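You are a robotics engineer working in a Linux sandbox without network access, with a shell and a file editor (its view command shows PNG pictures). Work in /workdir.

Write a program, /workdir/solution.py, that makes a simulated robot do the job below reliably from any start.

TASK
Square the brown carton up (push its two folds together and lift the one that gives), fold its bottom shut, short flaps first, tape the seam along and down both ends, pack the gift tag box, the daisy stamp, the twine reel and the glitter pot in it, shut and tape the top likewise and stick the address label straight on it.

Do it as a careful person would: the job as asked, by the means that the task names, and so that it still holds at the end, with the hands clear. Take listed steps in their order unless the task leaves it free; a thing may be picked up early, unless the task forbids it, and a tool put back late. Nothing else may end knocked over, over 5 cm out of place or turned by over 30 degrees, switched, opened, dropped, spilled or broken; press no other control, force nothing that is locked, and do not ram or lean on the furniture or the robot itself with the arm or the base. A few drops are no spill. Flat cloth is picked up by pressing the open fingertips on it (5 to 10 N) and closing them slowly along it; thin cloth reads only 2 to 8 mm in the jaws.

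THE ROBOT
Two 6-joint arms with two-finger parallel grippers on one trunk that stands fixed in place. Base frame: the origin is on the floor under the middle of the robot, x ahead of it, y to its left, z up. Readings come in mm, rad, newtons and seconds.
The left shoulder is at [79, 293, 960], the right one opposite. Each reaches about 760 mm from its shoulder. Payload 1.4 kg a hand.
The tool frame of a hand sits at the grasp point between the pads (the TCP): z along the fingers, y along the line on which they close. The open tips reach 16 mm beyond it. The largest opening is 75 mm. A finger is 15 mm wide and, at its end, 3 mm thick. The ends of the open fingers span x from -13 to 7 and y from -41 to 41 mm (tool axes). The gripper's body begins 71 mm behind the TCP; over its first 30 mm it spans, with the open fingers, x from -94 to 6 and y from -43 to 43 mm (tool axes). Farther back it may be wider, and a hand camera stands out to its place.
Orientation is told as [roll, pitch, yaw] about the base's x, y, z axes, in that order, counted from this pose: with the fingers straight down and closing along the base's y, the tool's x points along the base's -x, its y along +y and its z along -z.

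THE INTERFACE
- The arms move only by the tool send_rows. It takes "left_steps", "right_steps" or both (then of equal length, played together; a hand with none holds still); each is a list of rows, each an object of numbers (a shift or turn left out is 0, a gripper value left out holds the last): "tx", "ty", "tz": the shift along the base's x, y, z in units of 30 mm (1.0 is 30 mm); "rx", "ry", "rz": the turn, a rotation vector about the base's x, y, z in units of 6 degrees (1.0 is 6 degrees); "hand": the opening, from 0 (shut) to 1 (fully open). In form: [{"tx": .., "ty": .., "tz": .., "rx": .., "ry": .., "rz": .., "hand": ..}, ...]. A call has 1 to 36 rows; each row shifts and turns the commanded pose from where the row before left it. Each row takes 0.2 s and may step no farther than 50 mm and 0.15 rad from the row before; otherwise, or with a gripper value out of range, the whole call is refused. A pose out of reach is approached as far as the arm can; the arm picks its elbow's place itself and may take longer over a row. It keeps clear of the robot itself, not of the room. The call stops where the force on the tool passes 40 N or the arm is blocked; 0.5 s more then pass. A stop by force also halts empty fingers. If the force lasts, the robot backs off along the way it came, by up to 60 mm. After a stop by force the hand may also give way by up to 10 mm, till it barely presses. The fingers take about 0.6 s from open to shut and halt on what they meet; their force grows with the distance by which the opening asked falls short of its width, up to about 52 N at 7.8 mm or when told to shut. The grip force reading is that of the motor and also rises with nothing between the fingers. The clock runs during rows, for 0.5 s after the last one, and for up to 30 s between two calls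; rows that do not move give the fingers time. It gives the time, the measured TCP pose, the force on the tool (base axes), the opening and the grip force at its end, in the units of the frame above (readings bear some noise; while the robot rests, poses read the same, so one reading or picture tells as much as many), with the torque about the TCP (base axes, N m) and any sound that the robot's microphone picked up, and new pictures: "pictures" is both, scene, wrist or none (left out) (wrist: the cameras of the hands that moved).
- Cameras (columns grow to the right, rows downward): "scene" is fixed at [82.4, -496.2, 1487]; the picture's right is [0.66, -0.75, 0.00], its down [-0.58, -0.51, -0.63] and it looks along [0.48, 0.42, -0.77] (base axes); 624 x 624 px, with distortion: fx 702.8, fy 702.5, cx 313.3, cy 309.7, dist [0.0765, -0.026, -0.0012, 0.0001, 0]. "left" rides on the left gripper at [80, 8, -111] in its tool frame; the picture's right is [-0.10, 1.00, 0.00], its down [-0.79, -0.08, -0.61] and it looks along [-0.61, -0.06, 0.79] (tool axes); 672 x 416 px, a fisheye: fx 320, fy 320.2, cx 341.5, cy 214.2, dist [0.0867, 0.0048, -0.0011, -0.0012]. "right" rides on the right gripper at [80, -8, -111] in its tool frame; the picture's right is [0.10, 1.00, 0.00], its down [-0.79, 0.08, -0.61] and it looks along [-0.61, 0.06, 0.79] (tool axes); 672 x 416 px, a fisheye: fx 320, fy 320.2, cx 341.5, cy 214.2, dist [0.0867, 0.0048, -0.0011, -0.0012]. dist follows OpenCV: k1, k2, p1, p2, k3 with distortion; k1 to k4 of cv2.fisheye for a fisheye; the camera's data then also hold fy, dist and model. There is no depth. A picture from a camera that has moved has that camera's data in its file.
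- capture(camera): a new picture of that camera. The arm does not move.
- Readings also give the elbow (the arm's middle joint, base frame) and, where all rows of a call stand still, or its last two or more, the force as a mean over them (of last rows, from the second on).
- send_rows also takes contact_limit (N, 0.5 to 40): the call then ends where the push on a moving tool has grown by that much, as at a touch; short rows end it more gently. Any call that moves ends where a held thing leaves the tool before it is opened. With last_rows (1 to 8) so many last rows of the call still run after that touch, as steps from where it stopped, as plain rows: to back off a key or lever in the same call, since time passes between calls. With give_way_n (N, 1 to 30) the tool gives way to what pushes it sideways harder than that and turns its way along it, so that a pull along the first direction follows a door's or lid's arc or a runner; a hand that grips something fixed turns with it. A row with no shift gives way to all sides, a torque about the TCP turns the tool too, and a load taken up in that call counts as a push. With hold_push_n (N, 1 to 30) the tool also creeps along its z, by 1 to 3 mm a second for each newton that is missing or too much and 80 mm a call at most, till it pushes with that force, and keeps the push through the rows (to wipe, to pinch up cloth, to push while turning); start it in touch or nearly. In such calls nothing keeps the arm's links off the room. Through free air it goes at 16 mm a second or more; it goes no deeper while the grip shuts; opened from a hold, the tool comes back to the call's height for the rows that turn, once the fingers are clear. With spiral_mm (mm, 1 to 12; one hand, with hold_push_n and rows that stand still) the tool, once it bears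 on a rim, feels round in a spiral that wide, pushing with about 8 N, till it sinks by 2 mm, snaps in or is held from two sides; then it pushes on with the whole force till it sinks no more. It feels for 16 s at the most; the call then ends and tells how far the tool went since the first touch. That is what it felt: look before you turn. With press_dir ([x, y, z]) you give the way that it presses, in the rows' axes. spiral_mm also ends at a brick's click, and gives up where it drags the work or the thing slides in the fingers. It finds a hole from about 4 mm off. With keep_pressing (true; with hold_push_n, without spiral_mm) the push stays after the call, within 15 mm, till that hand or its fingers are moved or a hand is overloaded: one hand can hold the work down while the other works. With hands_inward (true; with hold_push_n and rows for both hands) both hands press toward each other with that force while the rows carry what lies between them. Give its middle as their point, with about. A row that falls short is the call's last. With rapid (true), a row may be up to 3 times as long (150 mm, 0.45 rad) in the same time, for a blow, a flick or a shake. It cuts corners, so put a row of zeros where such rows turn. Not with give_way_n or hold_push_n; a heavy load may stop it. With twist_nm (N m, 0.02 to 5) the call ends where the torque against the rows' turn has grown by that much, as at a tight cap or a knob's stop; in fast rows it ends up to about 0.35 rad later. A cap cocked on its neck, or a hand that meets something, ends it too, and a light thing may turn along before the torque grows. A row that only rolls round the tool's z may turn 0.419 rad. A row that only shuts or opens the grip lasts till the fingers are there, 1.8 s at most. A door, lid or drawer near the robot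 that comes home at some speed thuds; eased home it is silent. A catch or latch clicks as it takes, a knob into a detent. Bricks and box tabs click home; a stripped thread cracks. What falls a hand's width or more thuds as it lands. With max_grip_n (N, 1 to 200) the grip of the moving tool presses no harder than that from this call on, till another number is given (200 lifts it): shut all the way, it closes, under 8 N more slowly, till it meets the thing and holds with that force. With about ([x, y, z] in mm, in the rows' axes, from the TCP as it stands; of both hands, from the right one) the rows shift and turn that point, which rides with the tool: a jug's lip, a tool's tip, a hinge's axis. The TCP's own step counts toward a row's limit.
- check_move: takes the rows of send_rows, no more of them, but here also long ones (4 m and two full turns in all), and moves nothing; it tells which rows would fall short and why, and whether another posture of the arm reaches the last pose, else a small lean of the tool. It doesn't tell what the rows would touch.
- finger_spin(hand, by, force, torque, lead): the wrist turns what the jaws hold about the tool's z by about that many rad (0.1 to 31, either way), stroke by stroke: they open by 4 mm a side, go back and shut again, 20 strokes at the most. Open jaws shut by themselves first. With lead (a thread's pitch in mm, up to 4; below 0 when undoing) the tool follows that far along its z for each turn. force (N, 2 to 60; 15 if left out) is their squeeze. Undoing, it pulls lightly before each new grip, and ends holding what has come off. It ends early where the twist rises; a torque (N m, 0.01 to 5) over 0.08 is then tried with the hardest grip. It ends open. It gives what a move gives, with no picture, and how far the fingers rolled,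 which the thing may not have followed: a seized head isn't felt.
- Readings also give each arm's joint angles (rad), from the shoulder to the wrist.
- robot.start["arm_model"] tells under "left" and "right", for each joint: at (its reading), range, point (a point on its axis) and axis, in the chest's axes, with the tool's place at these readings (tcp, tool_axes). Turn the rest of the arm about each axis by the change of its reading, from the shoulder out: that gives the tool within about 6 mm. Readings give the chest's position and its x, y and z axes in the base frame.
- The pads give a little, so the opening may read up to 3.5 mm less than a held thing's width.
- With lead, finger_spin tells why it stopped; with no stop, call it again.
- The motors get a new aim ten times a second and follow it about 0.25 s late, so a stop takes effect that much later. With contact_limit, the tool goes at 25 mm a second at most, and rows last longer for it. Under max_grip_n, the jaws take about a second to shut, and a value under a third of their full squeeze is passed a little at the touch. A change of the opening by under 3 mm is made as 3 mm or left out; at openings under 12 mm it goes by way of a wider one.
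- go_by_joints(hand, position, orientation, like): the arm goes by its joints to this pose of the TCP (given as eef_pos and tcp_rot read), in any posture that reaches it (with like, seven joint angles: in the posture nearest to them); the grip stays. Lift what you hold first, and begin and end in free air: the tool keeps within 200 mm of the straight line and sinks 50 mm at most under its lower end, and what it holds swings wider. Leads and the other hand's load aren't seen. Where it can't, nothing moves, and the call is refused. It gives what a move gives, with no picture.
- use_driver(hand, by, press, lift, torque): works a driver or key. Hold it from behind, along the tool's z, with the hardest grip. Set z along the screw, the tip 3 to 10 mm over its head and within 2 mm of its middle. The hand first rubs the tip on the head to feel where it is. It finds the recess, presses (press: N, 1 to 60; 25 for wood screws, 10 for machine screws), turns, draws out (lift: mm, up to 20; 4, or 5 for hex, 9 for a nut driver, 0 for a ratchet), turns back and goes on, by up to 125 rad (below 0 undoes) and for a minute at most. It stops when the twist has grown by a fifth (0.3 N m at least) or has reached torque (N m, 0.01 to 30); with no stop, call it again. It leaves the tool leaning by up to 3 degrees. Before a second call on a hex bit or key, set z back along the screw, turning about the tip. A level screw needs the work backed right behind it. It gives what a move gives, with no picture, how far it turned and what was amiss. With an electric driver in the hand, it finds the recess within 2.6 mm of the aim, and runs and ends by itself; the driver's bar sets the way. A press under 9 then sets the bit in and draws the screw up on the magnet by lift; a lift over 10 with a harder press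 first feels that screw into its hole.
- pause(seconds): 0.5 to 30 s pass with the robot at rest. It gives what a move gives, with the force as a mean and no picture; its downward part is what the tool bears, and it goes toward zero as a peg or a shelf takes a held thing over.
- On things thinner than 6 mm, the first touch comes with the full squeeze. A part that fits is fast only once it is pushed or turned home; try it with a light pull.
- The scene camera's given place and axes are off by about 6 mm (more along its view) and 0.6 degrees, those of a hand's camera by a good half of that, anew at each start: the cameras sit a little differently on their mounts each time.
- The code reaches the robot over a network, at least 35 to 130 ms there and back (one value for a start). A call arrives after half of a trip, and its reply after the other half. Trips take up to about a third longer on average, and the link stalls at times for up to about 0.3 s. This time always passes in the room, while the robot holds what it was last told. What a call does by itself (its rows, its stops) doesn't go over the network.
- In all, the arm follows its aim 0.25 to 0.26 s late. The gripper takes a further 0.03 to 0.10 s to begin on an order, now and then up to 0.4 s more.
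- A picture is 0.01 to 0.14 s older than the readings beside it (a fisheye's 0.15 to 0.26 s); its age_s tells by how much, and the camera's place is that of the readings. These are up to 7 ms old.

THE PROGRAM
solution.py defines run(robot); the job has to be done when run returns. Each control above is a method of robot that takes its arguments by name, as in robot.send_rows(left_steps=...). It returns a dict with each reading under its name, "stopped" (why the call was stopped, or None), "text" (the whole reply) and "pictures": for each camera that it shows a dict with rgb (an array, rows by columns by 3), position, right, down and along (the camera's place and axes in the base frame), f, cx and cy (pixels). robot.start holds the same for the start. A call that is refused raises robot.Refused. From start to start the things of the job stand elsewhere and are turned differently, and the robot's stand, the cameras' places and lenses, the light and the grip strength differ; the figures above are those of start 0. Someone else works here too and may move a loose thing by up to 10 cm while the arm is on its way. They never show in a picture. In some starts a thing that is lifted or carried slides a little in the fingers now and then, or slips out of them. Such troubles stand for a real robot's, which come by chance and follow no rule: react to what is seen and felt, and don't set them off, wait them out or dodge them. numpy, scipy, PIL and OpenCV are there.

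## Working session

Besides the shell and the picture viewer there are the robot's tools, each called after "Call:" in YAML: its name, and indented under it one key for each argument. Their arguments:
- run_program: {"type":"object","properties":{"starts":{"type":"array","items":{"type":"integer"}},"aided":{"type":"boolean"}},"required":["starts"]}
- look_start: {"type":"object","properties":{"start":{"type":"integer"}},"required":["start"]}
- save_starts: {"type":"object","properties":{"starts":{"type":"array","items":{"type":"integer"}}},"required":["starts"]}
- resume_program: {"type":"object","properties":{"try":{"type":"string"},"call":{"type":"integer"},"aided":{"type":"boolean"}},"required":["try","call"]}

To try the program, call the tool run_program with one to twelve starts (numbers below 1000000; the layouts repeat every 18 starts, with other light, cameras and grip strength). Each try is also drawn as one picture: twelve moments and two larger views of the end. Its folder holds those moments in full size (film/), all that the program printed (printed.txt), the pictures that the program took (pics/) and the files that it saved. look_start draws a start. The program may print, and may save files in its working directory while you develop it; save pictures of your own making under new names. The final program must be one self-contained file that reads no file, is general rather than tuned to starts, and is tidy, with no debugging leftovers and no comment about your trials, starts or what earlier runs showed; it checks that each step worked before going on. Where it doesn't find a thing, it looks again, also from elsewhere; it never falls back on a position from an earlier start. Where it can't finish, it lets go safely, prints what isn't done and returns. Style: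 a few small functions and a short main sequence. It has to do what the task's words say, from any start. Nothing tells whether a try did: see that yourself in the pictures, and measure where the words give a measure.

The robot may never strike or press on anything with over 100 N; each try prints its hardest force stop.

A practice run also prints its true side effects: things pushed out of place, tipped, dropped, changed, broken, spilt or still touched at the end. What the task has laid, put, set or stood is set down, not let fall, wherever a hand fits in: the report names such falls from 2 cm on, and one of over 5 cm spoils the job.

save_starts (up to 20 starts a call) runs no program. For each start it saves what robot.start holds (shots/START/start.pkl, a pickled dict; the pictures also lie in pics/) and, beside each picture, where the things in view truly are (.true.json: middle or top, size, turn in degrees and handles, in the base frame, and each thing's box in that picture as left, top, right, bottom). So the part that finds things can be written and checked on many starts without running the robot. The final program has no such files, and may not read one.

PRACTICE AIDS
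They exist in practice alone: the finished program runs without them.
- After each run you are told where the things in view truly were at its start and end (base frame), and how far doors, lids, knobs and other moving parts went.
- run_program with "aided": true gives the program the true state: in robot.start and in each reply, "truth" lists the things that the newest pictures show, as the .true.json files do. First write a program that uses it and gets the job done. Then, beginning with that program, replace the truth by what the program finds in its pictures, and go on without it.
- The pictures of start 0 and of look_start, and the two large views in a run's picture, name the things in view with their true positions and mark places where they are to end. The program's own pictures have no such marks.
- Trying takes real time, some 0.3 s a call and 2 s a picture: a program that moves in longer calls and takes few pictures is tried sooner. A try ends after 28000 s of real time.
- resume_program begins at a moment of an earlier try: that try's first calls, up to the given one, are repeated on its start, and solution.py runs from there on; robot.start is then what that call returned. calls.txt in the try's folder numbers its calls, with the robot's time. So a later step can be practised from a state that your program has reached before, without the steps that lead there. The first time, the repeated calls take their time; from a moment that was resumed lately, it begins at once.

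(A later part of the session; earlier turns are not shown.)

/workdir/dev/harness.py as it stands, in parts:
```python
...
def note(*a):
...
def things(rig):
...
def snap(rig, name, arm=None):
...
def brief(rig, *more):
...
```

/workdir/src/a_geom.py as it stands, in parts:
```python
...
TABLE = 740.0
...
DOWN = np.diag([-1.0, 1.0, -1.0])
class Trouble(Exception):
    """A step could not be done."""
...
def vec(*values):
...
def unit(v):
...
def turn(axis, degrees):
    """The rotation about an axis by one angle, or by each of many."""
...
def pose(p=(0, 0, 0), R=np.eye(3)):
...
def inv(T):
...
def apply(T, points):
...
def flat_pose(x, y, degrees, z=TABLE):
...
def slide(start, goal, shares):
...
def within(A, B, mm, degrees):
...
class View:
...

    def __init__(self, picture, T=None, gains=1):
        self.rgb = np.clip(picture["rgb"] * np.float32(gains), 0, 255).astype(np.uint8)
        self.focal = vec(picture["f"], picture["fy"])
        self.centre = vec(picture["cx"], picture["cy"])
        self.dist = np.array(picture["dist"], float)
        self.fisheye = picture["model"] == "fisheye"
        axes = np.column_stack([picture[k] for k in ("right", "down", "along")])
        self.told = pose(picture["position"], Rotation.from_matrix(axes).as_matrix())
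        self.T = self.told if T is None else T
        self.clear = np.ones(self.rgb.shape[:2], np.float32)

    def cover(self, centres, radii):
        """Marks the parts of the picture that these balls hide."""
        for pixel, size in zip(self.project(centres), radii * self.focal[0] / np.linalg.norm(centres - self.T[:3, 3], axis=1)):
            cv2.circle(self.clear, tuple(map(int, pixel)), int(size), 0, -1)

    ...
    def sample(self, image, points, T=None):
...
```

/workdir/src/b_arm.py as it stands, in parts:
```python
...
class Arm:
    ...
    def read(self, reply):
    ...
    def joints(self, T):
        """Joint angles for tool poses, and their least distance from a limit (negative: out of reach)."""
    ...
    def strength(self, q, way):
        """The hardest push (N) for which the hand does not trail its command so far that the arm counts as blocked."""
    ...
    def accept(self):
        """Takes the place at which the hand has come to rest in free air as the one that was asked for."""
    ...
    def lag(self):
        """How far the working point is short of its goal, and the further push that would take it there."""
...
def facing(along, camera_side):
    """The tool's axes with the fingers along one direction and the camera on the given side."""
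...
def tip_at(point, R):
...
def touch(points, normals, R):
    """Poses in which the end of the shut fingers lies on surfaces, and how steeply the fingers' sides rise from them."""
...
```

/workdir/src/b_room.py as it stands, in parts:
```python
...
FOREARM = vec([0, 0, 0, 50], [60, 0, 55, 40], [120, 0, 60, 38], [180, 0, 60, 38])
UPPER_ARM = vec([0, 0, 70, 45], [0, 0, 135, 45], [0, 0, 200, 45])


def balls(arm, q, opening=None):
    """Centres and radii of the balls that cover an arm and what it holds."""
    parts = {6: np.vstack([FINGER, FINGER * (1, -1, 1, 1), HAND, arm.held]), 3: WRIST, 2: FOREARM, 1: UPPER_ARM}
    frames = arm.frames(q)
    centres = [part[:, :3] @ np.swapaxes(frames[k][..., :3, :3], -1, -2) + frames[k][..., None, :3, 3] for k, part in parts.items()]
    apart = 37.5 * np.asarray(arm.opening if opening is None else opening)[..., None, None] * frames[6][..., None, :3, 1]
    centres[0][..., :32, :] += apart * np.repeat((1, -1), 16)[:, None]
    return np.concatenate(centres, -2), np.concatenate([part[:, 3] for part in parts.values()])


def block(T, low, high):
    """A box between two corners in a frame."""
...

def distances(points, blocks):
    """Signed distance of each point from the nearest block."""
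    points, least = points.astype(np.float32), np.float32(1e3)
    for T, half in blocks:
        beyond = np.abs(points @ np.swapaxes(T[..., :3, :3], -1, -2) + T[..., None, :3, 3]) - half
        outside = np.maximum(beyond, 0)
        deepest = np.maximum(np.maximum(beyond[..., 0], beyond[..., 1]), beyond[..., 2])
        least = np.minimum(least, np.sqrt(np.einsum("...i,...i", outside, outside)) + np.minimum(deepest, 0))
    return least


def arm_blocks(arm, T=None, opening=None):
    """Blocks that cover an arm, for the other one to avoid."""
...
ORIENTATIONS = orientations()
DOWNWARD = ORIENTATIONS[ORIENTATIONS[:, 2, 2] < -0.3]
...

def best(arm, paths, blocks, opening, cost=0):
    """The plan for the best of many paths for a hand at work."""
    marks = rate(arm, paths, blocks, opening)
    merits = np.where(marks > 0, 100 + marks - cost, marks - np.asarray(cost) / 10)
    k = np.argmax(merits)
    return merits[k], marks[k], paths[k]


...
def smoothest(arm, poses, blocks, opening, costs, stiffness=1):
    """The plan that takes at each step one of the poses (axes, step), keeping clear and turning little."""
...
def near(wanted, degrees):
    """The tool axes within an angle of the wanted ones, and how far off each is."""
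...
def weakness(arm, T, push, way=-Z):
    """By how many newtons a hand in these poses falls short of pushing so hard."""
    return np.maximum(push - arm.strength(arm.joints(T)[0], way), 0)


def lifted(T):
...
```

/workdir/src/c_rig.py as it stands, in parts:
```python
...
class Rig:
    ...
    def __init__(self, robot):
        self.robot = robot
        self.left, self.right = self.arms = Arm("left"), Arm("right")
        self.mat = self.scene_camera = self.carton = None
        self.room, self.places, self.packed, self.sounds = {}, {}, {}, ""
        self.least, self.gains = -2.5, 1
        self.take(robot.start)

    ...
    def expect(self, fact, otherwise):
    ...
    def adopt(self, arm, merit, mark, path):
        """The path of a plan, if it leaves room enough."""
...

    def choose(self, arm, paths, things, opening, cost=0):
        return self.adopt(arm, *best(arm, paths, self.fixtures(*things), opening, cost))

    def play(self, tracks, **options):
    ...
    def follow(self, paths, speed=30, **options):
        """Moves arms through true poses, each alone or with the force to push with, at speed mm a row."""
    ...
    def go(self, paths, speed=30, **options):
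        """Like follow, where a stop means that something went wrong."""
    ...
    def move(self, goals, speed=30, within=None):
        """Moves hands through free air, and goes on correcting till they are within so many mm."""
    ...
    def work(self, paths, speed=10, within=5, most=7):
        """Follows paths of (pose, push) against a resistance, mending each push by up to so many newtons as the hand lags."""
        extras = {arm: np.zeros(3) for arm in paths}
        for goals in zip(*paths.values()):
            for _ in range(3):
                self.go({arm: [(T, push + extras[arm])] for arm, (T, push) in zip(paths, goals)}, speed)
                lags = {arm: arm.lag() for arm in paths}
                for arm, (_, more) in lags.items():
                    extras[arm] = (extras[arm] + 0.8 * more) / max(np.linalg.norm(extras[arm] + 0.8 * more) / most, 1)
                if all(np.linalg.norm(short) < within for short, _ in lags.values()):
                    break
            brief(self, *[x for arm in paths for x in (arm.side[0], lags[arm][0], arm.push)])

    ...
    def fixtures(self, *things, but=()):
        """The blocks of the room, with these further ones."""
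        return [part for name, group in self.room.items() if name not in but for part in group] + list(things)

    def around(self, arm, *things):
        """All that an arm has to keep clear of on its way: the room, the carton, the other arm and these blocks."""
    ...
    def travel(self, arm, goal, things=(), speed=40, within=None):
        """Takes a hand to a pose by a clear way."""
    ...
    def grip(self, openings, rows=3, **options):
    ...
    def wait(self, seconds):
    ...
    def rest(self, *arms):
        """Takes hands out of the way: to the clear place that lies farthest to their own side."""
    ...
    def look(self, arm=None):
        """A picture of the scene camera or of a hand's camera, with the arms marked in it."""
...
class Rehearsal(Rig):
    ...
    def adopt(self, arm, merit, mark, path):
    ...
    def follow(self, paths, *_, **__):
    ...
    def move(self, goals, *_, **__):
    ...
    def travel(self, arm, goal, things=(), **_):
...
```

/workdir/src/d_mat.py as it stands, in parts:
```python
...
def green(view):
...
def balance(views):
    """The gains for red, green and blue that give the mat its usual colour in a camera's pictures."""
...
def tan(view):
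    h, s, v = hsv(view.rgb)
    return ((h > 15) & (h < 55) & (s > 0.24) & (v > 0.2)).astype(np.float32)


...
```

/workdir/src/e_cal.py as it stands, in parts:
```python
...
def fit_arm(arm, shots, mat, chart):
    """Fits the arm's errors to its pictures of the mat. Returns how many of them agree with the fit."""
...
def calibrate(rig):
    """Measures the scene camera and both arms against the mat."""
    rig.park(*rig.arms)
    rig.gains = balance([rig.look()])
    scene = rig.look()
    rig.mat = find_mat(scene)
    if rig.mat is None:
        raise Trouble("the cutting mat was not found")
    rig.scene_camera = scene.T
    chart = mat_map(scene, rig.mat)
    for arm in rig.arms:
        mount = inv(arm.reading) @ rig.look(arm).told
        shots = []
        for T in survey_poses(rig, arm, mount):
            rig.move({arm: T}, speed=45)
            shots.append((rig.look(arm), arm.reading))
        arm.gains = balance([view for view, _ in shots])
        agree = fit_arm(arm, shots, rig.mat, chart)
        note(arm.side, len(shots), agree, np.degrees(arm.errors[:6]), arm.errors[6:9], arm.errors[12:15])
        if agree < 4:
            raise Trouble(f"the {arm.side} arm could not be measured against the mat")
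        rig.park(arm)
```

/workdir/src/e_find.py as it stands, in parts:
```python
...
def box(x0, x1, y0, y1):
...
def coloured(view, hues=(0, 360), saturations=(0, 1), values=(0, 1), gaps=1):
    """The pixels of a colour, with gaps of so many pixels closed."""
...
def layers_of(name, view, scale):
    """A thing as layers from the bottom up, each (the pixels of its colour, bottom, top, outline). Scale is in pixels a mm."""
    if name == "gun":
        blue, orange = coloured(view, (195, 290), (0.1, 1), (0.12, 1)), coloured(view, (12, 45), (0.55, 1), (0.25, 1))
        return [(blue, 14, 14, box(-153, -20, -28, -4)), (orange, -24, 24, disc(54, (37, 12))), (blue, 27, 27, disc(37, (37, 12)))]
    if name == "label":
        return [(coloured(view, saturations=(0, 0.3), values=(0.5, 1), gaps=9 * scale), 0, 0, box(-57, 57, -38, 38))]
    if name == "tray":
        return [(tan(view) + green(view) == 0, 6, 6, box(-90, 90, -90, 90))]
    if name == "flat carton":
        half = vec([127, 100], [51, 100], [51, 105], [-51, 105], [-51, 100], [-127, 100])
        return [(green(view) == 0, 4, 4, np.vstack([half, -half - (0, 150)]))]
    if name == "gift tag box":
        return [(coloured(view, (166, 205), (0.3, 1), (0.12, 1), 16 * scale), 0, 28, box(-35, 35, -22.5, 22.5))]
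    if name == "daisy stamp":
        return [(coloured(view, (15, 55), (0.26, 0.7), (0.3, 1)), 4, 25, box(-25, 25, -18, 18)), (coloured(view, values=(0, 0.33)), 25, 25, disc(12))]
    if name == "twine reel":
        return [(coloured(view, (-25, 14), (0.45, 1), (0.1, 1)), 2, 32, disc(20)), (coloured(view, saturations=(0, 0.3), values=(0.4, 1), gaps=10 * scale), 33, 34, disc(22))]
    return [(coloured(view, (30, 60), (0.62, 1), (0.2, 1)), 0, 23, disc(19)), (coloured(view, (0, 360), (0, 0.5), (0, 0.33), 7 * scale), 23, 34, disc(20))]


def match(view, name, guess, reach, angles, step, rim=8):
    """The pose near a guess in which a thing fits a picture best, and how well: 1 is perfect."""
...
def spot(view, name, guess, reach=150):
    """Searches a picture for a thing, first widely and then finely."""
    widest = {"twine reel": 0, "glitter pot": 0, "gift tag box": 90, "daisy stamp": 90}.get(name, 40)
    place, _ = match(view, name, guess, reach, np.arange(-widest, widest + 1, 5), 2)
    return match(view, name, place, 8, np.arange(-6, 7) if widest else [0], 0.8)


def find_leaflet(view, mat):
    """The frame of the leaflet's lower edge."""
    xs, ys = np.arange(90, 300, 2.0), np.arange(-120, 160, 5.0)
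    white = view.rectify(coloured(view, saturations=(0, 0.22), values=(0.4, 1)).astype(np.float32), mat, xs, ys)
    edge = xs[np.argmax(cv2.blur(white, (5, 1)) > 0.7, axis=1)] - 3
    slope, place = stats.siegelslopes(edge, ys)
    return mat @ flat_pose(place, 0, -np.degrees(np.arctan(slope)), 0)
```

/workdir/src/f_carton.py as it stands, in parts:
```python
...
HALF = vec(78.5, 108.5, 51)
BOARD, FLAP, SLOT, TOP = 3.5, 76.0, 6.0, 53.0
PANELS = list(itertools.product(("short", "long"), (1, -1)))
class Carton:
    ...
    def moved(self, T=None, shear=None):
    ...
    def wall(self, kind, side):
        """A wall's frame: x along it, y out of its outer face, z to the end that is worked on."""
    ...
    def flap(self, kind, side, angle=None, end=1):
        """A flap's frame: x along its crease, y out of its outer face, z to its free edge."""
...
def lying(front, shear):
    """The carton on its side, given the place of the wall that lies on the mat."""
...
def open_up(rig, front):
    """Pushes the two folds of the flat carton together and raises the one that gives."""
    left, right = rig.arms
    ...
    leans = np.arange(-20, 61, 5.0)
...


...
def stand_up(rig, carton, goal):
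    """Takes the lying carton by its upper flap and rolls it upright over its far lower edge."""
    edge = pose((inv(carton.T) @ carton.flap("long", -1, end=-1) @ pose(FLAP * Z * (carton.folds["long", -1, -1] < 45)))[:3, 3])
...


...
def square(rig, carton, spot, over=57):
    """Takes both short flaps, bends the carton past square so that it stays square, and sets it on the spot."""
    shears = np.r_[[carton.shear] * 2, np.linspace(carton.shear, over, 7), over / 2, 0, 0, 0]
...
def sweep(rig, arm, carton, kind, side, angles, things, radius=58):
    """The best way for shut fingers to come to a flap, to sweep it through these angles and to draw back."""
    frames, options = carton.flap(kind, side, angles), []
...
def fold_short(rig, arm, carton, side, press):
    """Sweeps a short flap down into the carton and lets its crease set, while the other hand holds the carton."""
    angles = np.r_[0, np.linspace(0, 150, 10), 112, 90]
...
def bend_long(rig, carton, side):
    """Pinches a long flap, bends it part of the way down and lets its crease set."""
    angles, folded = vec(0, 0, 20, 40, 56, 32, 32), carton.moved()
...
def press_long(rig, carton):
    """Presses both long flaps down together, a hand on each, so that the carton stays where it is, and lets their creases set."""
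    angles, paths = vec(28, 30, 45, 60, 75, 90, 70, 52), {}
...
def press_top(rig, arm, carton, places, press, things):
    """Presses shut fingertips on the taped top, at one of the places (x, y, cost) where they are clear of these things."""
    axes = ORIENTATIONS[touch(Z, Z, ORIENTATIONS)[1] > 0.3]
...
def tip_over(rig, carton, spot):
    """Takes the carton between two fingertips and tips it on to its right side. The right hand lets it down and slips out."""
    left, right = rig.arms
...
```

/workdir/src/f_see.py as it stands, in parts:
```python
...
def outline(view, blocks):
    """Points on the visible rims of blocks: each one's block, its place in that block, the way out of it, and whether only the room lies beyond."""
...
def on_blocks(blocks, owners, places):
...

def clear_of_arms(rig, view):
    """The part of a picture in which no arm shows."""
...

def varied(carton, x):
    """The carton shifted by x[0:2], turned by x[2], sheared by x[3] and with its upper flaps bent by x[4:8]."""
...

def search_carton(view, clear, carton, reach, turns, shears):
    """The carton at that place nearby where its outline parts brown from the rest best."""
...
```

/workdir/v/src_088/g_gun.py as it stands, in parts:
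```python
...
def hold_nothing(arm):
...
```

```bash
cd /workdir; python3 - <<'E'
s=open('src/a_geom.py').read()
s=s.replace('''    def __init__(self, picture, T=None, gains=1):
        self.rgb = np.clip(picture["rgb"] * np.float32(gains), 0, 255).astype(np.uint8)
''','''    def __init__(self, picture, T=None, gains=1):
        self.rgb = picture["rgb"]
        self.tint(gains)
''').replace('''    def cover(self''','''    def tint(self, gains):
        self.rgb = np.clip(self.rgb * np.float32(gains), 0, 255).astype(np.uint8)

    def cover(self''')
open('src/a_geom.py','w').write(s)
s=open('src/e_cal.py').read()
s=s.replace('''        agree = fit_arm(''','''        for view, _ in shots:
            view.tint(arm.gains)
        agree = fit_arm(''').replace('''        mount = inv(arm.reading)''','''        arm.gains = 1
        mount = inv(arm.reading)''').replace('''    rig.gains = balance([rig.look()])
    scene = rig.look()
''','''    rig.gains = 1
    scene = rig.look()
    rig.gains = balance([scene])
    scene.tint(rig.gains)
''').replace('''    if rig.mat is None:
        raise Trouble("the cutting mat was not found")
''','''    rig.expect(rig.mat is not None, "the cutting mat was not found")
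''').replace('''        if agree < 4:
            raise Trouble(f"the {arm.side} arm could not be measured against the mat")
''','''        rig.expect(agree >= 4, f"the {arm.side} arm could not be measured against the mat")
''')
s="\n\n"+s.lstrip("\n")
open('src/e_cal.py','w').write(s)
s=open('src/d_mat.py').read()
s=s.replace("(s > 0.24) & (v > 0.2)","(s > 0.2) & (v > 0.15)")
open('src/d_mat.py','w').write(s)
s=open('src/c_rig.py').read()
s=s.replace('''        self.room, self.places, self.packed, self.sounds = {}, {}, {}, ""
''','''        self.places, self.packed, self.sounds = {}, {}, ""
''').replace('''        return [part for name, group in self.room.items() if name not in but for part in group] + list(things)
''','''        return [part for name, T in self.places.items() if name not in but for part in blocks_of(name, T)] + list(things)
''').replace('''            for _ in range(3):
                self.go({arm: [(T, push + extras[arm])] for arm, (T, push) in zip(paths, goals)}, speed)
''','''            for attempt in range(3):
                stopped = self.follow({arm: [(T, push + extras[arm])] for arm, (T, push) in zip(paths, goals)}, speed)
                self.expect(attempt < 2 or not stopped, f"a hand was stopped at work: {stopped}")
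''').replace('''                    extras[arm] = (extras[arm] + 0.8 * more) / max(np.linalg.norm(extras[arm] + 0.8 * more) / most, 1)
                if all(''','''                    extras[arm] = (extras[arm] + 0.8 * more) / max(np.linalg.norm(extras[arm] + 0.8 * more) / most, 1) * (not stopped)
                if not stopped and all(''').replace('''    def choose(self, arm, paths, things, opening, cost=0):
        return self.adopt(arm, *best(arm, paths, self.fixtures(*things), opening, cost))
''','''    def choose(self, arm, paths, things, opening, cost=0, but=()):
        return self.adopt(arm, *best(arm, paths, self.fixtures(*things, but=but), opening, cost))

    def either(self, plans):
        """The arm that has the better plan, and its path."""
        arm = max(plans, key=lambda arm: plans[arm][0])
        return arm, self.adopt(arm, *plans[arm])
''')
open('src/c_rig.py','w').write(s)
s=open('src/b_room.py').read()
s=s.replace('''def distances(points, blocks):''','''def blocks_of(name, T):
    return [block(T, low, high) for low, high in SHAPES[name]]


def distances(points, blocks):''').replace('''UPPER_ARM = vec([0, 0, 70, 45], [0, 0, 135, 45], [0, 0, 200, 45])
''','''UPPER_ARM = vec([0, 0, 70, 45], [0, 0, 135, 45], [0, 0, 200, 45])

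# Boxes (two corners each) that cover the things, each in its own frame. The table and the room have the mat's frame.
TABLE_EDGE = -245
SHAPES = {"table": [((TABLE_EDGE, -900, -200), (500, 640, 0))],
          "room": [((-1500, 630, -700), (700, 900, 1500)), ((70, 400, 0), (330, 630, 130)), ((130, -700, 0), (400, -430, 100))],
          "trunk": [((-300, -400, 0), (150, 400, 900)), ((-900, -900, 1380), (1200, 900, 1900))],
          "leaflet": [((0, -230, 0), (150, 230, 360))], "tray": [((-92, -92, 0), (92, 92, 14))],
          "feeder": [((-34, -62, -75), (88, 62, 1))], "label": [((-57, -38, -2), (0, 38, 3))],
          "gun": [((-153, -27, -29), (-20, -5, 16)), ((-15, -33, -29), (89, 64, 29)), ((80, -60, -29), (154, 30, 27))],
          "gift tag box": [((-35, -22.5, 0), (35, 22.5, 28))], "daisy stamp": [((-25, -18, 0), (25, 18, 25))],
          "twine reel": [((-20, -20, 0), (20, 20, 34))], "glitter pot": [((-18, -18, 0), (18, 18, 34))]}
''')
open('src/b_room.py','w').write(s)
s=open('src/e_find.py').read()
s=s.replace('''    if name == "label":
        return [(coloured(view, saturations=(0, 0.3), values=(0.5, 1), gaps=9 * scale), 0, 0, box(-57, 57, -38, 38))]
''','''    if name == "feeder":
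        return [(coloured(view, saturations=(0, 0.5), values=(0, 0.4)), -70, -5, box(-30, 82, -55, 55)), *layers_of("label", view, scale)]
    if name == "label":
        return [(coloured(view, saturations=(0, 0.2), values=(0.55, 1), gaps=12 * scale), 0, 0, box(-57, 57, -38, 38))]
''').replace('''    if name == "flat carton":
        half = vec([127, 100], [51, 100], [51, 105], [-51, 105], [-51, 100], [-127, 100])
        return [(green(view) == 0, 4, 4, np.vstack([half, -half - (0, 150)]))]
''','').replace("(166, 205), (0.3, 1)","(165, 200), (0.22, 1)").replace("(15, 55), (0.26, 0.7), (0.3, 1))","(15, 55), (0.2, 0.7), (0.36, 1))").replace("coloured(view, values=(0, 0.33)), 25","coloured(view, (-60, 90), values=(0, 0.38)), 25")
s=s.replace("saturations=(0, 0.3), values=(0.4, 1), gaps=10","saturations=(0, 0.2), values=(0.4, 1), gaps=10").replace("(0, 360), (0, 0.5), (0, 0.33), 7 * scale","(0, 360), (0, 0.25), (0, 0.4), 7 * scale")
s=s.replace('''    place, _ = match(view, name, guess, reach, np.arange(-widest, widest + 1, 5), 2)
    return match(view, name, place,''','''    place, _ = match(view, name, guess, reach, np.arange(-widest, widest + 1, 5), 2)
    return match(view, "label" if name == "feeder" else name, place,''')
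s=s.replace("return mat @ flat_pose(place, 0, -np.degrees(np.arctan(slope)), 0)","return mat @ flat_pose(place, 0, -np.degrees(np.arctan(slope)), 0) @ pose(-10 * X, turn(Y, 42))").replace('"""The frame of the leaflet\'s lower edge."""','"""The frame of the leaning leaflet, at its lower edge."""')
s+='''

def find(rig, name, arm=None, reach=150):
    """Looks for a thing near where it was thought to be, with the scene camera or a hand's. Tells whether it was seen."""
    if rig.robot is None:
        return True
    view = rig.look(arm)
    place, score = spot(view, name, rig.places[name], reach)
    noted(rig, name, view, place, score)
    if score > 0.4:
        rig.places[name] = place
    return score > 0.4


def reach_for(rig, arm, name, way_to, opening):
    """Brings the open hand over a thing, looks from there and follows it if it has been moved. Returns the way down to it."""
    rig.grip({arm: opening})
    for _ in range(4):
        place = rig.places[name]
        way = way_to(place)
        rig.travel(arm, way[0], within=2)
        rig.expect(find(rig, name, arm, 110) or find(rig, name), f"the {name} is not to be seen")
        if within(place, rig.places[name], 10, 8):
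            return rig.places[name] @ inv(place) @ way
    raise Trouble(f"the {name} does not stay in one place")
'''
open('src/e_find.py','w').write(s)

s=open('src/f_see.py').read()
a=s.index('def clear_of_arms');b=s.index('def varied')
s=s[:a]+s[b:s.index('def search_carton')]+'''def search_carton(view, carton, reach, turns, shears):
    """The carton at that place nearby where its outline parts brown from the rest best."""
    kind = cv2.blur((2 * tan(view) - 1) * view.clear, (3, 3))
    shifts = vec(*itertools.product(np.arange(-reach, reach + 1, 6), np.arange(-reach, reach + 1, 6), [0]))
    options = []
    for turned, shear in itertools.product(turns, shears):
        blocks = varied(carton, (0, 0, turned, shear - carton.shear)).blocks()
        owners, places, outs, outer = outline(view, blocks)
        points, outs = on_blocks(blocks, owners, places)[outer][::2] + shifts[:, None], outs[outer][::2]
        scores = (view.sample(kind, points - 5 * outs) - view.sample(kind, points + 5 * outs)).mean(1) - np.linalg.norm(shifts, axis=1) / 1000
        options.append((scores.max() - abs(turned) / 300, (*shifts[scores.argmax(), :2], turned, shear - carton.shear)))
    return varied(carton, max(options)[1])


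def find_edges(view, tones, carton, reach):
    """For the points of the outline that no arm hides: their blocks, places, ways out, the strongest edge near each, its weight, and which are outer ones."""
    blocks = carton.blocks()
    owners, places, outs, outer = outline(view, blocks)
    points, across = on_blocks(blocks, owners, places), np.arange(-reach - 1.5, reach + 1.6, 0.5)
    along = unit(np.cross(outs, points - view.T[:3, 3]))[:, None, None] * vec(-3, -1, 1, 3)[:, None]
    patch = points[:, None, None] + outs[:, None, None] * across[:, None, None] + along
    colours = view.sample(tones, patch).mean(2)
    steps = np.linalg.norm(colours[:, 6:] - colours[:, :-6], axis=2)
    top = (steps * (1 - 0.5 * (across[3:-3] / reach) ** 2)).argmax(1)
    weights = np.clip(steps[np.arange(len(top)), top] / 0.3, 0, 1) * (top > 0) * (top < steps.shape[1] - 1)
    seen = view.sample(view.clear, patch).min((1, 2)) > 0.5
    return [part[seen] for part in (owners, places, outs, points + across[3:-3][top, None] * outs, weights, outer)]


def tones_of(view):
    """Brightness and two colour differences, in which an edge counts the same in light and in shade."""
    r, g, b = np.log(cv2.split(cv2.GaussianBlur(view.rgb.astype(np.float32), (0, 0), 0.7) + 12))
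    return np.dstack([0.2 * (r + g + b), r - g, (r + g) / 2 - b])


def fit_carton(view, carton):
    """Fits the carton to the edges in a picture. Returns it, and how much of its outline was found and how much was missed."""
    x, tones = np.zeros(8), tones_of(view)
    spread = vec(20, 20, 10, 4, *[6 if carton.folds[kind, side, 1] < 70 else 0.01 for kind, side in PANELS])
    for reach in (9, 7, 5, 3, 3):
        owners, places, outs, found, weights, outer = find_edges(view, tones, varied(carton, x), reach)

        def misses(x):
            return np.r_[weights * (0.6 + 0.4 * outer) * ((on_blocks(varied(carton, x).blocks(), owners, places) - found) * outs).sum(1), 2 * x / spread]

        fit = least_squares(misses, x, lambda x: np.column_stack([misses(x + 0.2 * e) for e in np.eye(8)]) / 0.2 - misses(x)[:, None] / 0.2,
                            loss="soft_l1", f_scale=0.7, x_scale=spread, max_nfev=6)
        x = fit.x
    good = (np.abs(fit.fun[:-8]) < 1.5 * weights) & (weights > 0.25)
    return varied(carton, x), good[outer].sum(), (~good)[outer].sum()


def flap_angle(view, carton, kind, side):
    """The angle of an upper flap at which the carton's edges show best."""
    tones, options = tones_of(view), []
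    for angle in range(-12, 112, 3):
        trial = carton.moved()
        trial.folds[kind, side, 1] = angle
        options.append(((find_edges(view, tones, trial, 2.5)[4] - 0.3).sum() - abs(angle - carton.folds[kind, side, 1]) / 15, angle))
    return max(options)[1]


def sight_carton(view, carton, shears=None):
    """The carton as a picture shows it, sought first where it was and then all around. None, if it does not show well."""
    for reach, turns in ((18, (-6, 0, 6)), (114, range(-36, 37, 6))):
        fitted, found, missed = fit_carton(view, search_carton(view, carton, reach, turns, shears or [carton.shear]))
        note("  fit", reach, found, missed)
        if found > 50 + 2.5 * missed:
            return fitted
    return None


def locate(rig, flaps=(), shears=None):
    """Measures where the carton is, and how these flaps stand. If an arm is in the way, the free hands go aside first."""
    if rig.robot is None:
        return
    for aside in (False, True):
        rig.rest(*[arm for arm in rig.arms if aside and arm.taken_at is None])
        view = rig.look()
        seen = sight_carton(view, rig.carton, shears)
        if seen and (aside or view.sample(view.clear, apply(seen.T, HALF * vec(*itertools.product((-1, 0, 1), repeat=3)))[None]).mean() > 0.6 + 0.2 * bool(flaps)):
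            break
    rig.expect(seen, "the carton is not to be seen as it should stand")
    for kind, side in flaps:
        seen.folds[kind, side, 1] = flap_angle(view, seen, kind, side)
    located(rig, view, seen)
    vars(rig.carton).update(vars(seen))


def approach(rig, plans, within_mm=2):
    """Takes hands to the first poses of their plans, and makes sure that the carton has not been moved meanwhile."""
    for arm, plan in plans.items():
        rig.travel(arm, plan[0], within=within_mm)
    seen = rig.robot and sight_carton(rig.look(), rig.carton)
    rig.expect(not seen or within(seen.T, rig.carton.T, 12, 6), "the carton was moved")
'''
open('src/f_see.py','w').write(s)
E
mv src/f_see.py src/f_b_see.py
python3 - <<'E'
s=open('/workdir/src/f_carton.py').read()
head=s[:s.index('def best(')]
head=head.rstrip('\n')+'''


def underside(carton):
    """The place of the wall on which a lying carton rests."""
    return carton.T @ inv(lying(np.eye(4), carton.shear).T)
'''
open('/workdir/src/f_a_model.py','w').write(head)
E
rm src/f_carton.py
cat > src/f_c_fold.py <<'E'


# ---------------------------------------------------------------- working the carton

def drag_flat(rig, goal):
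    """Presses open fingertips on the flat carton and draws it to a place."""
    carton = rig.carton
    yaws, leans = vec(*itertools.product(range(0, 360, 15), range(0, 51, 10))).T
    fronts = slide(underside(carton), goal, (0, 0, 0.25, 0.5, 0.75, 1, 1))
    paths = fronts @ touch(vec([0, -75, 60], *[[0, -75, 7]] * 5, [0, -75, 60]), Z, (turn(Z, yaws) @ turn(Y, leans) @ DOWN)[:, None])[0]
    arm, plan = rig.either({arm: best(arm, paths, rig.fixtures(), 1, leans / 10 + weakness(arm, paths[:, 1], 12)) for arm in rig.arms})
    rig.grip({arm: 1})
    approach(rig, {arm: plan})
    rig.move({arm: plan[1]}, speed=10)
    rig.work({arm: [(T, -12 * Z) for T in plan[1:-1]]}, most=5)
    arm.accept()
    rig.move({arm: pose(50 * Z) @ arm.goal}, speed=15)
    carton.T = lying(goal, carton.shear).T


def open_up(rig):
    """Pushes the two folds of the flat carton together and raises the one that gives."""
    (left, right), front = rig.arms, underside(rig.carton)
    angles = vec(2, 2, 2, 2, 4, 12, 24, 35, 48, 62, 78, 97, 70, 45, 25)
    pushes = vec(0, 0, 4, 12, 24, 25, 22, 12, 6, 3, 2, 2, 0, 0, 0)
    late = np.interp(np.maximum.accumulate(angles), (47, 97), (0, 1))
    fronts = front @ pose(-60 * late[:, None] * Y)
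    folds = (fronts @ pose((0, -105, BOARD), turn(X, -angles)) @ pose(-153.5 * Y))[:, :3, 3]
    tips = folds - np.r_[16, 14, np.full(11, 8), 20, 35][:, None] * front[:3, 1] + np.r_[45, np.interp(angles[1:], (2, 60), (-6, -10))][:, None] * Z
    stops = (fronts @ pose(vec([0, 118, 55], [0, 115, 5], *[[0, 109, 1 + 14 * (share > 0)] for share in late[2:]])))[:, :3, 3]
    leans, yaws, more = vec(*itertools.product(range(-20, 61, 5), range(-30, 31, 10), (0, 15))).T[..., None]
    paths = tip_at(tips, front[:3, :3] @ turn(Y, -leans - more * late) @ facing((0, -0.17, -1), Y) @ turn(Z, yaws))
    plans = {right: rig.choose(right, paths, [], 0, (np.abs(leans) + np.abs(yaws) + more)[:, 0] / 5)}
    axes, offs = near(front[:3, :3] @ facing((0.4, -0.45, -1), -X), 65)
    paths = tip_at(stops, turn(front[:3, 0], -18 * late) @ axes[:, None])
    plans[left] = rig.choose(left, paths, lying(fronts, angles - 90).blocks(), 0, offs / 3)
    note("strength", *[arm.strength(arm.joints(plans[arm][4])[0], front[:3, 1]).round() for arm in rig.arms])
    rig.grip({left: 0, right: 0})
    approach(rig, plans, None)
    rig.move({arm: plans[arm][1] for arm in rig.arms}, speed=15, within=1.5)
    forces = {right: pushes[:, None] * (front[:3, :3] @ turn(X, -angles / 3) @ Y),
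              left: -(0.9 * pushes[:, None] + 1) * front[:3, 1] - 7 * (late[:, None] == 0) * Z}
    rig.go({left: [(plans[left][2], forces[left][2])]}, speed=5)
    for part, speed in ((slice(2, 5), 4), (slice(5, 8), 4), (slice(8, 9), 4), (slice(9, 12), 6), (slice(12, None), 15)):
        rig.go({arm: list(zip(plans[arm][part], forces[arm][part])) for arm in rig.arms}, speed)
        brief(rig, "open", left.force, right.force)
    rig.move({arm: pose(40 * Z - 25 * arm.sign * front[:3, 1]) @ plans[arm][-1] for arm in rig.arms})
    rig.carton = lying(fronts[-1], -50)


def stand_up(rig, goal):
    """Takes the lying carton by its upper flap and rolls it upright over its far lower edge."""
    carton = rig.carton
    edge = pose((inv(carton.T) @ carton.flap("long", -1, end=-1) @ pose(FLAP * Z * (carton.folds["long", -1, -1] < 45)))[:3, 3])
    tilts = vec(0, 0, 0, 12, 25, 38, 48, 58, 68, 79, 90, 90)
    start = carton.T @ edge @ pose(R=turn(Y, 90))
    stages = carton.moved(slide(start, goal @ edge, np.minimum(tilts / 75, 1)) @ pose(R=turn(Y, tilts - 90)) @ inv(edge))
    paths, costs = [], []
    for first, last, along, yaw, roll in itertools.product((-15, -25, -35, -45), (-10, 0, 10), (-40, 0, 40), range(-50, 51, 10), (0, 180)):
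        flaps = stages.flap("long", 1, first + (last - first) * tilts / 90)
        flaps[:3] = pose(vec([-45, 0, 8], [-10, 0, -0.5 * abs(first)], [0, 0, 0]) @ start[:3, :3].T) @ flaps[:3]
        flaps[-1] = flaps[-1] @ pose((0, 0, 65))
        paths.append(flaps @ pose((along, 0, 42), turn(Y, yaw) @ turn(X, 180) @ turn(Z, roll)))
        costs.append((abs(first) + abs(last) + abs(along) / 2 + abs(yaw) / 2) / 12)
    blocks, openings = rig.fixtures(*stages.blocks(but=[("long", 1, 1)])), np.r_[0.8, 0.8, np.zeros(8), 0.6, 0.6]
    arm, plan = rig.either({arm: best(arm, np.array(paths), blocks, openings, np.array(costs)) for arm in rig.arms})
    rig.rest(rig.other(arm))
    pinch(rig, {arm: plan}, 0.8, 3)
    rig.go({arm: [*plan[3:7], *[(T, -1.5 * Z) for T in plan[7:-1]], plan[-2]]}, speed=12)
    carton.T = goal
    release(rig, {arm: plan[-1]}, 0.6)


def pinches(rig, arm, stages, kind, side):
    """A plan to take an upright flap from above, to keep hold of it through the carton's stages, and to let go."""
    paths, costs = [], []
    middle = 0 if kind == "short" else side * arm.sign * 55
    bends = (0, -7, -14) if np.any(np.greater(stages.shear, 20)) else (0,)
    for bend, height, along, yaw, roll in itertools.product(bends, (52, 62), (-30, -15, 0, 15, 30), range(-60, 61, 10), (0, 180)):
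        grips = stages.flap(kind, side, bend * np.clip(stages.shear / 40, 0, 1)) @ pose((middle + along, 0, height), turn(Y, yaw) @ turn(X, 180) @ turn(Z, roll))
        grips[[0, -1]] = lifted(grips[[0, -1]])
        paths.append(grips)
        costs.append((abs(along) + abs(yaw) / 2 - 2 * bend + height) / 12)
    openings = np.r_[0.5, 0.5, np.zeros(len(grips) - 4), 0.5, 0.5]
    return best(arm, np.array(paths), rig.fixtures(*stages.blocks(but=[(kind, side, 1)])), openings, np.array(costs))


def pinch(rig, plans, opening=0.5, steps=2):
    """Takes hold of flaps as the first poses of each hand's plan tell."""
    rig.grip({arm: opening for arm in plans})
    approach(rig, plans)
    rig.go({arm: plan[1:steps] for arm, plan in plans.items()}, speed=10)
    rig.grip({arm: 0 for arm in plans}, rows=5)
    note("pinched", [arm.width for arm in plans])
    rig.expect(all(1 < arm.width < 8 for arm in plans), "the fingers missed the flap")
    for arm in plans:
        arm.taken_at = arm.goal


def release(rig, goals, opening=0.5):
    """Ends all pushing, opens the hands and takes them to these poses."""
    rig.go({arm: [arm.goal] for arm in goals})
    for arm in goals:
        hold_nothing(arm)
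    rig.grip({arm: opening for arm in goals})
    rig.move(goals, speed=15, within=6)


def square(rig, spot, over=57):
    """Takes both short flaps, bends the carton past square so that it stays square, and sets it on the spot."""
    carton = rig.carton
    shears = np.r_[[carton.shear] * 2, np.linspace(carton.shear, over, 7), over / 2, 0, 0, 0]
    places = slide(carton.T @ pose(R=turn(Z, carton.shear / 2)), spot, np.r_[0, 0, 0, 0.4, 0.8, np.ones(8)]) @ pose(R=turn(Z, -shears / 2))
    places[:, 2, 3] += np.r_[0, 0, np.full(9, 10), -3, -3]
    plans = {arm: rig.adopt(arm, *pinches(rig, arm, carton.moved(places, shears), "short", -arm.sign)) for arm in rig.arms}
    pinch(rig, plans)
    rig.go({arm: plan[2:9] for arm, plan in plans.items()}, speed=12)
    rig.go({arm: plan[9:-1] for arm, plan in plans.items()}, speed=12)
    carton.T, carton.shear = spot, 0.0
    release(rig, {arm: plan[-1] for arm, plan in plans.items()})


def hold(rig, arms, flaps, spot):
    """The one of these hands that does it best pinches one of these flaps. Returns it, and its way to draw the carton to the spot."""
    stages = rig.carton.moved(slide(rig.carton.T, spot, (0, 0, 0.25, 0.5, 0.75, 1, 1)))
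    arm, plan = rig.either({arm: max([pinches(rig, arm, stages, *flap) for flap in flaps], key=lambda plan: plan[0]) for arm in arms})
    rig.rest(rig.other(arm))
    pinch(rig, {arm: plan})
    return arm, plan


def shift(rig, spot):
    """Draws the carton to a spot by one of its upright flaps."""
    if not within(rig.carton.T, spot, 12, 4):
        arm, plan = hold(rig, rig.arms, [flap for flap in PANELS if rig.carton.folds[(*flap, 1)] < 20], spot)
        rig.go({arm: plan[2:-1]}, speed=12)
        rig.work({arm: [(plan[-2], np.zeros(3))]}, most=2)
        rig.carton.T = spot
        release(rig, {arm: plan[-1]})


def sweep(rig, arm, kind, side, angles, things, radius=58):
    """The best way for shut fingers to come to a flap, to sweep it through these angles and to draw back."""
    frames, options = rig.carton.flap(kind, side, angles), []
    stages = rig.carton.moved()
    stages.folds[kind, side, 1] = angles + 2
    for along in (0, -20, 20) if kind == "short" else (0,):
        points = (frames @ pose(vec([along, 20, radius + 15], *[[along, 2, radius]] * (len(angles) - 2), [along, 22, radius])))[:, :3, 3]
        poses, slopes = touch(points, frames[:, :3, 1], DOWNWARD[:, None])
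        rises = -DOWNWARD[..., 2] @ frames[:, :3, 2].T
        poses[..., :3, 3] += (np.maximum(-slopes, 0) * (FLAP - radius) / np.maximum(rises, 0.3))[..., None] * frames[:, :3, 1]
        costs = abs(along) / 100 + 12 * np.maximum(np.interp(angles, (40, 80), (0.25, 0.1)) - slopes, 0)
        options.append(smoothest(arm, poses, rig.fixtures(*stages.blocks(), *things), 0, costs))
        if options[-1][1] > 2:
            break
    return rig.adopt(arm, *max(options, key=lambda option: option[0]))


def fold_short(rig, side):
    """Sweeps a short flap down into the carton and lets its crease set, while the other hand holds the carton."""
    carton, arm, other = rig.carton, rig.arms[side < 0], rig.arms[side > 0]
    _, holding = hold(rig, [other], [("short", -side)] if carton.folds["short", -side, 1] < 20 else [("long", 1), ("long", -1)], carton.T)
    angles = np.r_[0, np.linspace(0, 150, 10), 112, 90]
    plan = sweep(rig, arm, "short", side, angles, arm_blocks(other))
    rig.grip({arm: 0})
    rig.travel(arm, plan[0], within=2)
    pushes = -carton.flap("short", side, angles)[:, :3, 1] * np.interp(angles, (0, 15, 90), (0, 3.5, 4.5))[:, None]
    backing = 2 * carton.wall("short", side)[:3, 1] - pushes * (1, 1, 0) - 11 * Z
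    rig.work({arm: list(zip(plan, pushes))[1:-2], other: [(other.goal, push) for push in backing[1:-2]]})
    rig.wait(5)
    snap(rig, "folded")
    rig.go({arm: plan[-2:], other: [other.goal] * 2}, speed=12)
    carton.folds["short", side, 1] = 88
    rig.rest(arm)
    release(rig, {other: holding[-1]})


def bend_long(rig, side):
    """Pinches a long flap, bends it part of the way down and lets its crease set."""
    carton, first = rig.carton, rig.carton.folds["long", side, 1]
    angles, folded = vec(first, first, 20, 40, 56, 32, 32), carton.moved()
    folded.folds["long", side, 1] = angles
    places = [(end * 92, end * yaw) for end in (1, -1) for yaw in range(0, 91, 10)] + list(itertools.product(range(-60, 61, 30), range(-40, 41, 10)))
    grips = np.array([pose((along, 0, 61), turn(Y, yaw) @ turn(X, 180) @ turn(Z, roll)) for along, yaw in places for roll in (0, 180)])
    paths = carton.flap("long", side, angles) @ grips[:, None] @ pose(-np.r_[45, np.zeros(5), 45][:, None] * Z)
    blocks = rig.fixtures(*folded.blocks(but=[("long", side, 1)]))
    arm, plan = rig.either({arm: best(arm, paths, blocks, np.r_[0.45, 0.45, 0, 0, 0, 0.35, 0.35]) for arm in rig.arms})
    rig.rest(rig.other(arm))
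    pinch(rig, {arm: plan}, 0.45)
    arm.point = apply(inv(plan[1]) @ carton.flap("long", side), (0, 0, 0))
    rig.go({arm: [(T, -6 * Z) for T in plan[1:5]]}, speed=12)
    rig.wait(6)
    snap(rig, "bent")
    rig.go({arm: [(plan[5], -4 * Z)]}, speed=12)
    carton.folds["long", side, 1] = 32
    release(rig, {arm: plan[-1]}, 0.35)


def press_long(rig):
    """Presses both long flaps down together, a hand on each, so that the carton stays where it is, and lets their creases set."""
    carton, paths = rig.carton, {}
    rig.grip({arm: 0 for arm in rig.arms})
    for arm in rig.arms:
        first = carton.folds["long", -arm.sign, 1]
        angles = np.r_[first - 4, np.linspace(first - 2, 90, 5), 70, 52]
        plan = sweep(rig, arm, "long", -arm.sign, angles, [block(carton.T, (0, -400, TOP + 15), (400 * arm.sign, 400, 600))])
        approach(rig, {arm: plan})
        paths[arm] = list(zip(plan, -carton.flap("long", -arm.sign, angles)[:, :3, 1] * (0.6, 0.6, 1) * vec(0, 0, 3, 6, 8, 10, 0, 0)[:, None]))
    rig.work({arm: path[1:-2] for arm, path in paths.items()}, most=3)
    rig.wait(6)
    snap(rig, "pressed")
    rig.go({arm: path[-2:] for arm, path in paths.items()}, speed=12)
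    carton.folds["long", 1, 1] = carton.folds["long", -1, 1] = 52
    rig.rest(*rig.arms)


def press_top(rig, arm, places, press, things):
    """Presses shut fingertips on the taped top, at one of the places (x, y, cost) where they are clear of these things."""
    axes = ORIENTATIONS[touch(Z, Z, ORIENTATIONS)[1] > 0.3]
    points = places[:, None, None] * (1, 1, 0) + (TOP + vec(35, 0))[:, None] * Z
    paths = touch(apply(rig.carton.T, points), Z, axes[:, None])[0].reshape(-1, 2, 4, 4)
    plan = rig.choose(arm, paths, things + rig.carton.blocks(), 0, np.repeat(places[:, 2], len(axes)) + weakness(arm, paths[:, -1], press))
    rig.grip({arm: 0})
    rig.travel(arm, plan[0], within=2)
    rig.go({arm: [plan[1], (plan[1], -press * Z)]}, speed=10)


def lift_off(rig, arm):
    rig.go({arm: [arm.goal, pose(45 * Z) @ arm.goal]}, speed=15)
    rig.rest(arm)


def tip_over(rig, spot):
    """Takes the carton between two fingertips and tips it on to its right side. The right hand lets it down and slips out."""
    (left, right), carton = rig.arms, rig.carton
    tilts = vec(0, 0, 0, 0, 10, 20, 30, 40, 50, 60, 70, 76, 82, 87, 90, 90)
    levels = slide(carton.T, spot, np.minimum(tilts / 60, 1))
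    frames = levels @ pose(R=turn(Y, -tilts))
    frames[:, 2, 3] = TABLE + (HALF[2] + FLAP) * np.cos(np.radians(tilts)) + HALF[0] * np.sin(np.radians(tilts))
    stages, normals = carton.moved(frames), frames[:, :3, 0]
    outs, squeezes = HALF[0] + np.r_[30, 6, np.zeros(13), 30], np.r_[0, 0, 0, np.full(7, 6), 5, 4, 4, 4, 4, 0]
    points = frames[:, :3, 3] + 18 * frames[:, :3, 2]
    tips = points - (outs + 3)[:, None] * normals
    tips[-5:] = (frames[-5:] @ pose((-HALF[0], 0, TOP)))[:, :3, 3] + vec(32, 30, 12, -15, -40)[:, None] * spot[:3, 0]
    tips[-5:, 2] = TABLE + vec(24, 7, 6, 6, 15)
    paths, costs = [], []
    for first, least, yaw, side in itertools.product((10, 20, 30), (8, 13, 18), range(-50, 51, 10), (1, -1)):
        dips = np.interp(tilts, (20, 60, 70, 76, 82), (first, least, least, 22, 32))
        paths.append(tip_at(tips, levels[:, :3, :3] @ turn(Z, yaw) @ turn(Y, dips) @ facing(X, side * Y)))
        costs.append(abs(yaw) / 15 + first / 20 + least / 2)
    plans = {right: rig.choose(right, np.array(paths), carton.moved(np.concatenate([frames[:9], pose(999 * Z) @ frames[9:]])).blocks(), 0, np.array(costs))}
    poses, slopes = touch(points + outs[:, None] * normals, normals, DOWNWARD[:, None])
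    plans[left] = rig.adopt(left, *smoothest(left, poses, rig.fixtures(*stages.blocks()), 0, 10 * np.maximum(0.2 - slopes, 0), 3))
    rig.grip({left: 0, right: 0})
    approach(rig, plans)
    rig.move({arm: plan[1] for arm, plan in plans.items()}, speed=12, within=2)
    forces = {left: -squeezes[:, None] * normals, right: (squeezes * np.interp(tilts, (70, 82), (1, 0)))[:, None] * normals}
    for k in range(2, len(tilts)):
        rig.go({arm: [(plan[k], forces[arm][k])] for arm, plan in plans.items()}, speed=10)
        brief(rig, tilts[k], *[arm.lag()[0] for arm in rig.arms])
    carton.T = frames[-1] @ pose(R=turn(X, 180))
    carton.folds = {(kind, side, -end): angle for (kind, side, end), angle in carton.folds.items()}
    rig.rest(right, left)
E
```

```text
(no output)
```

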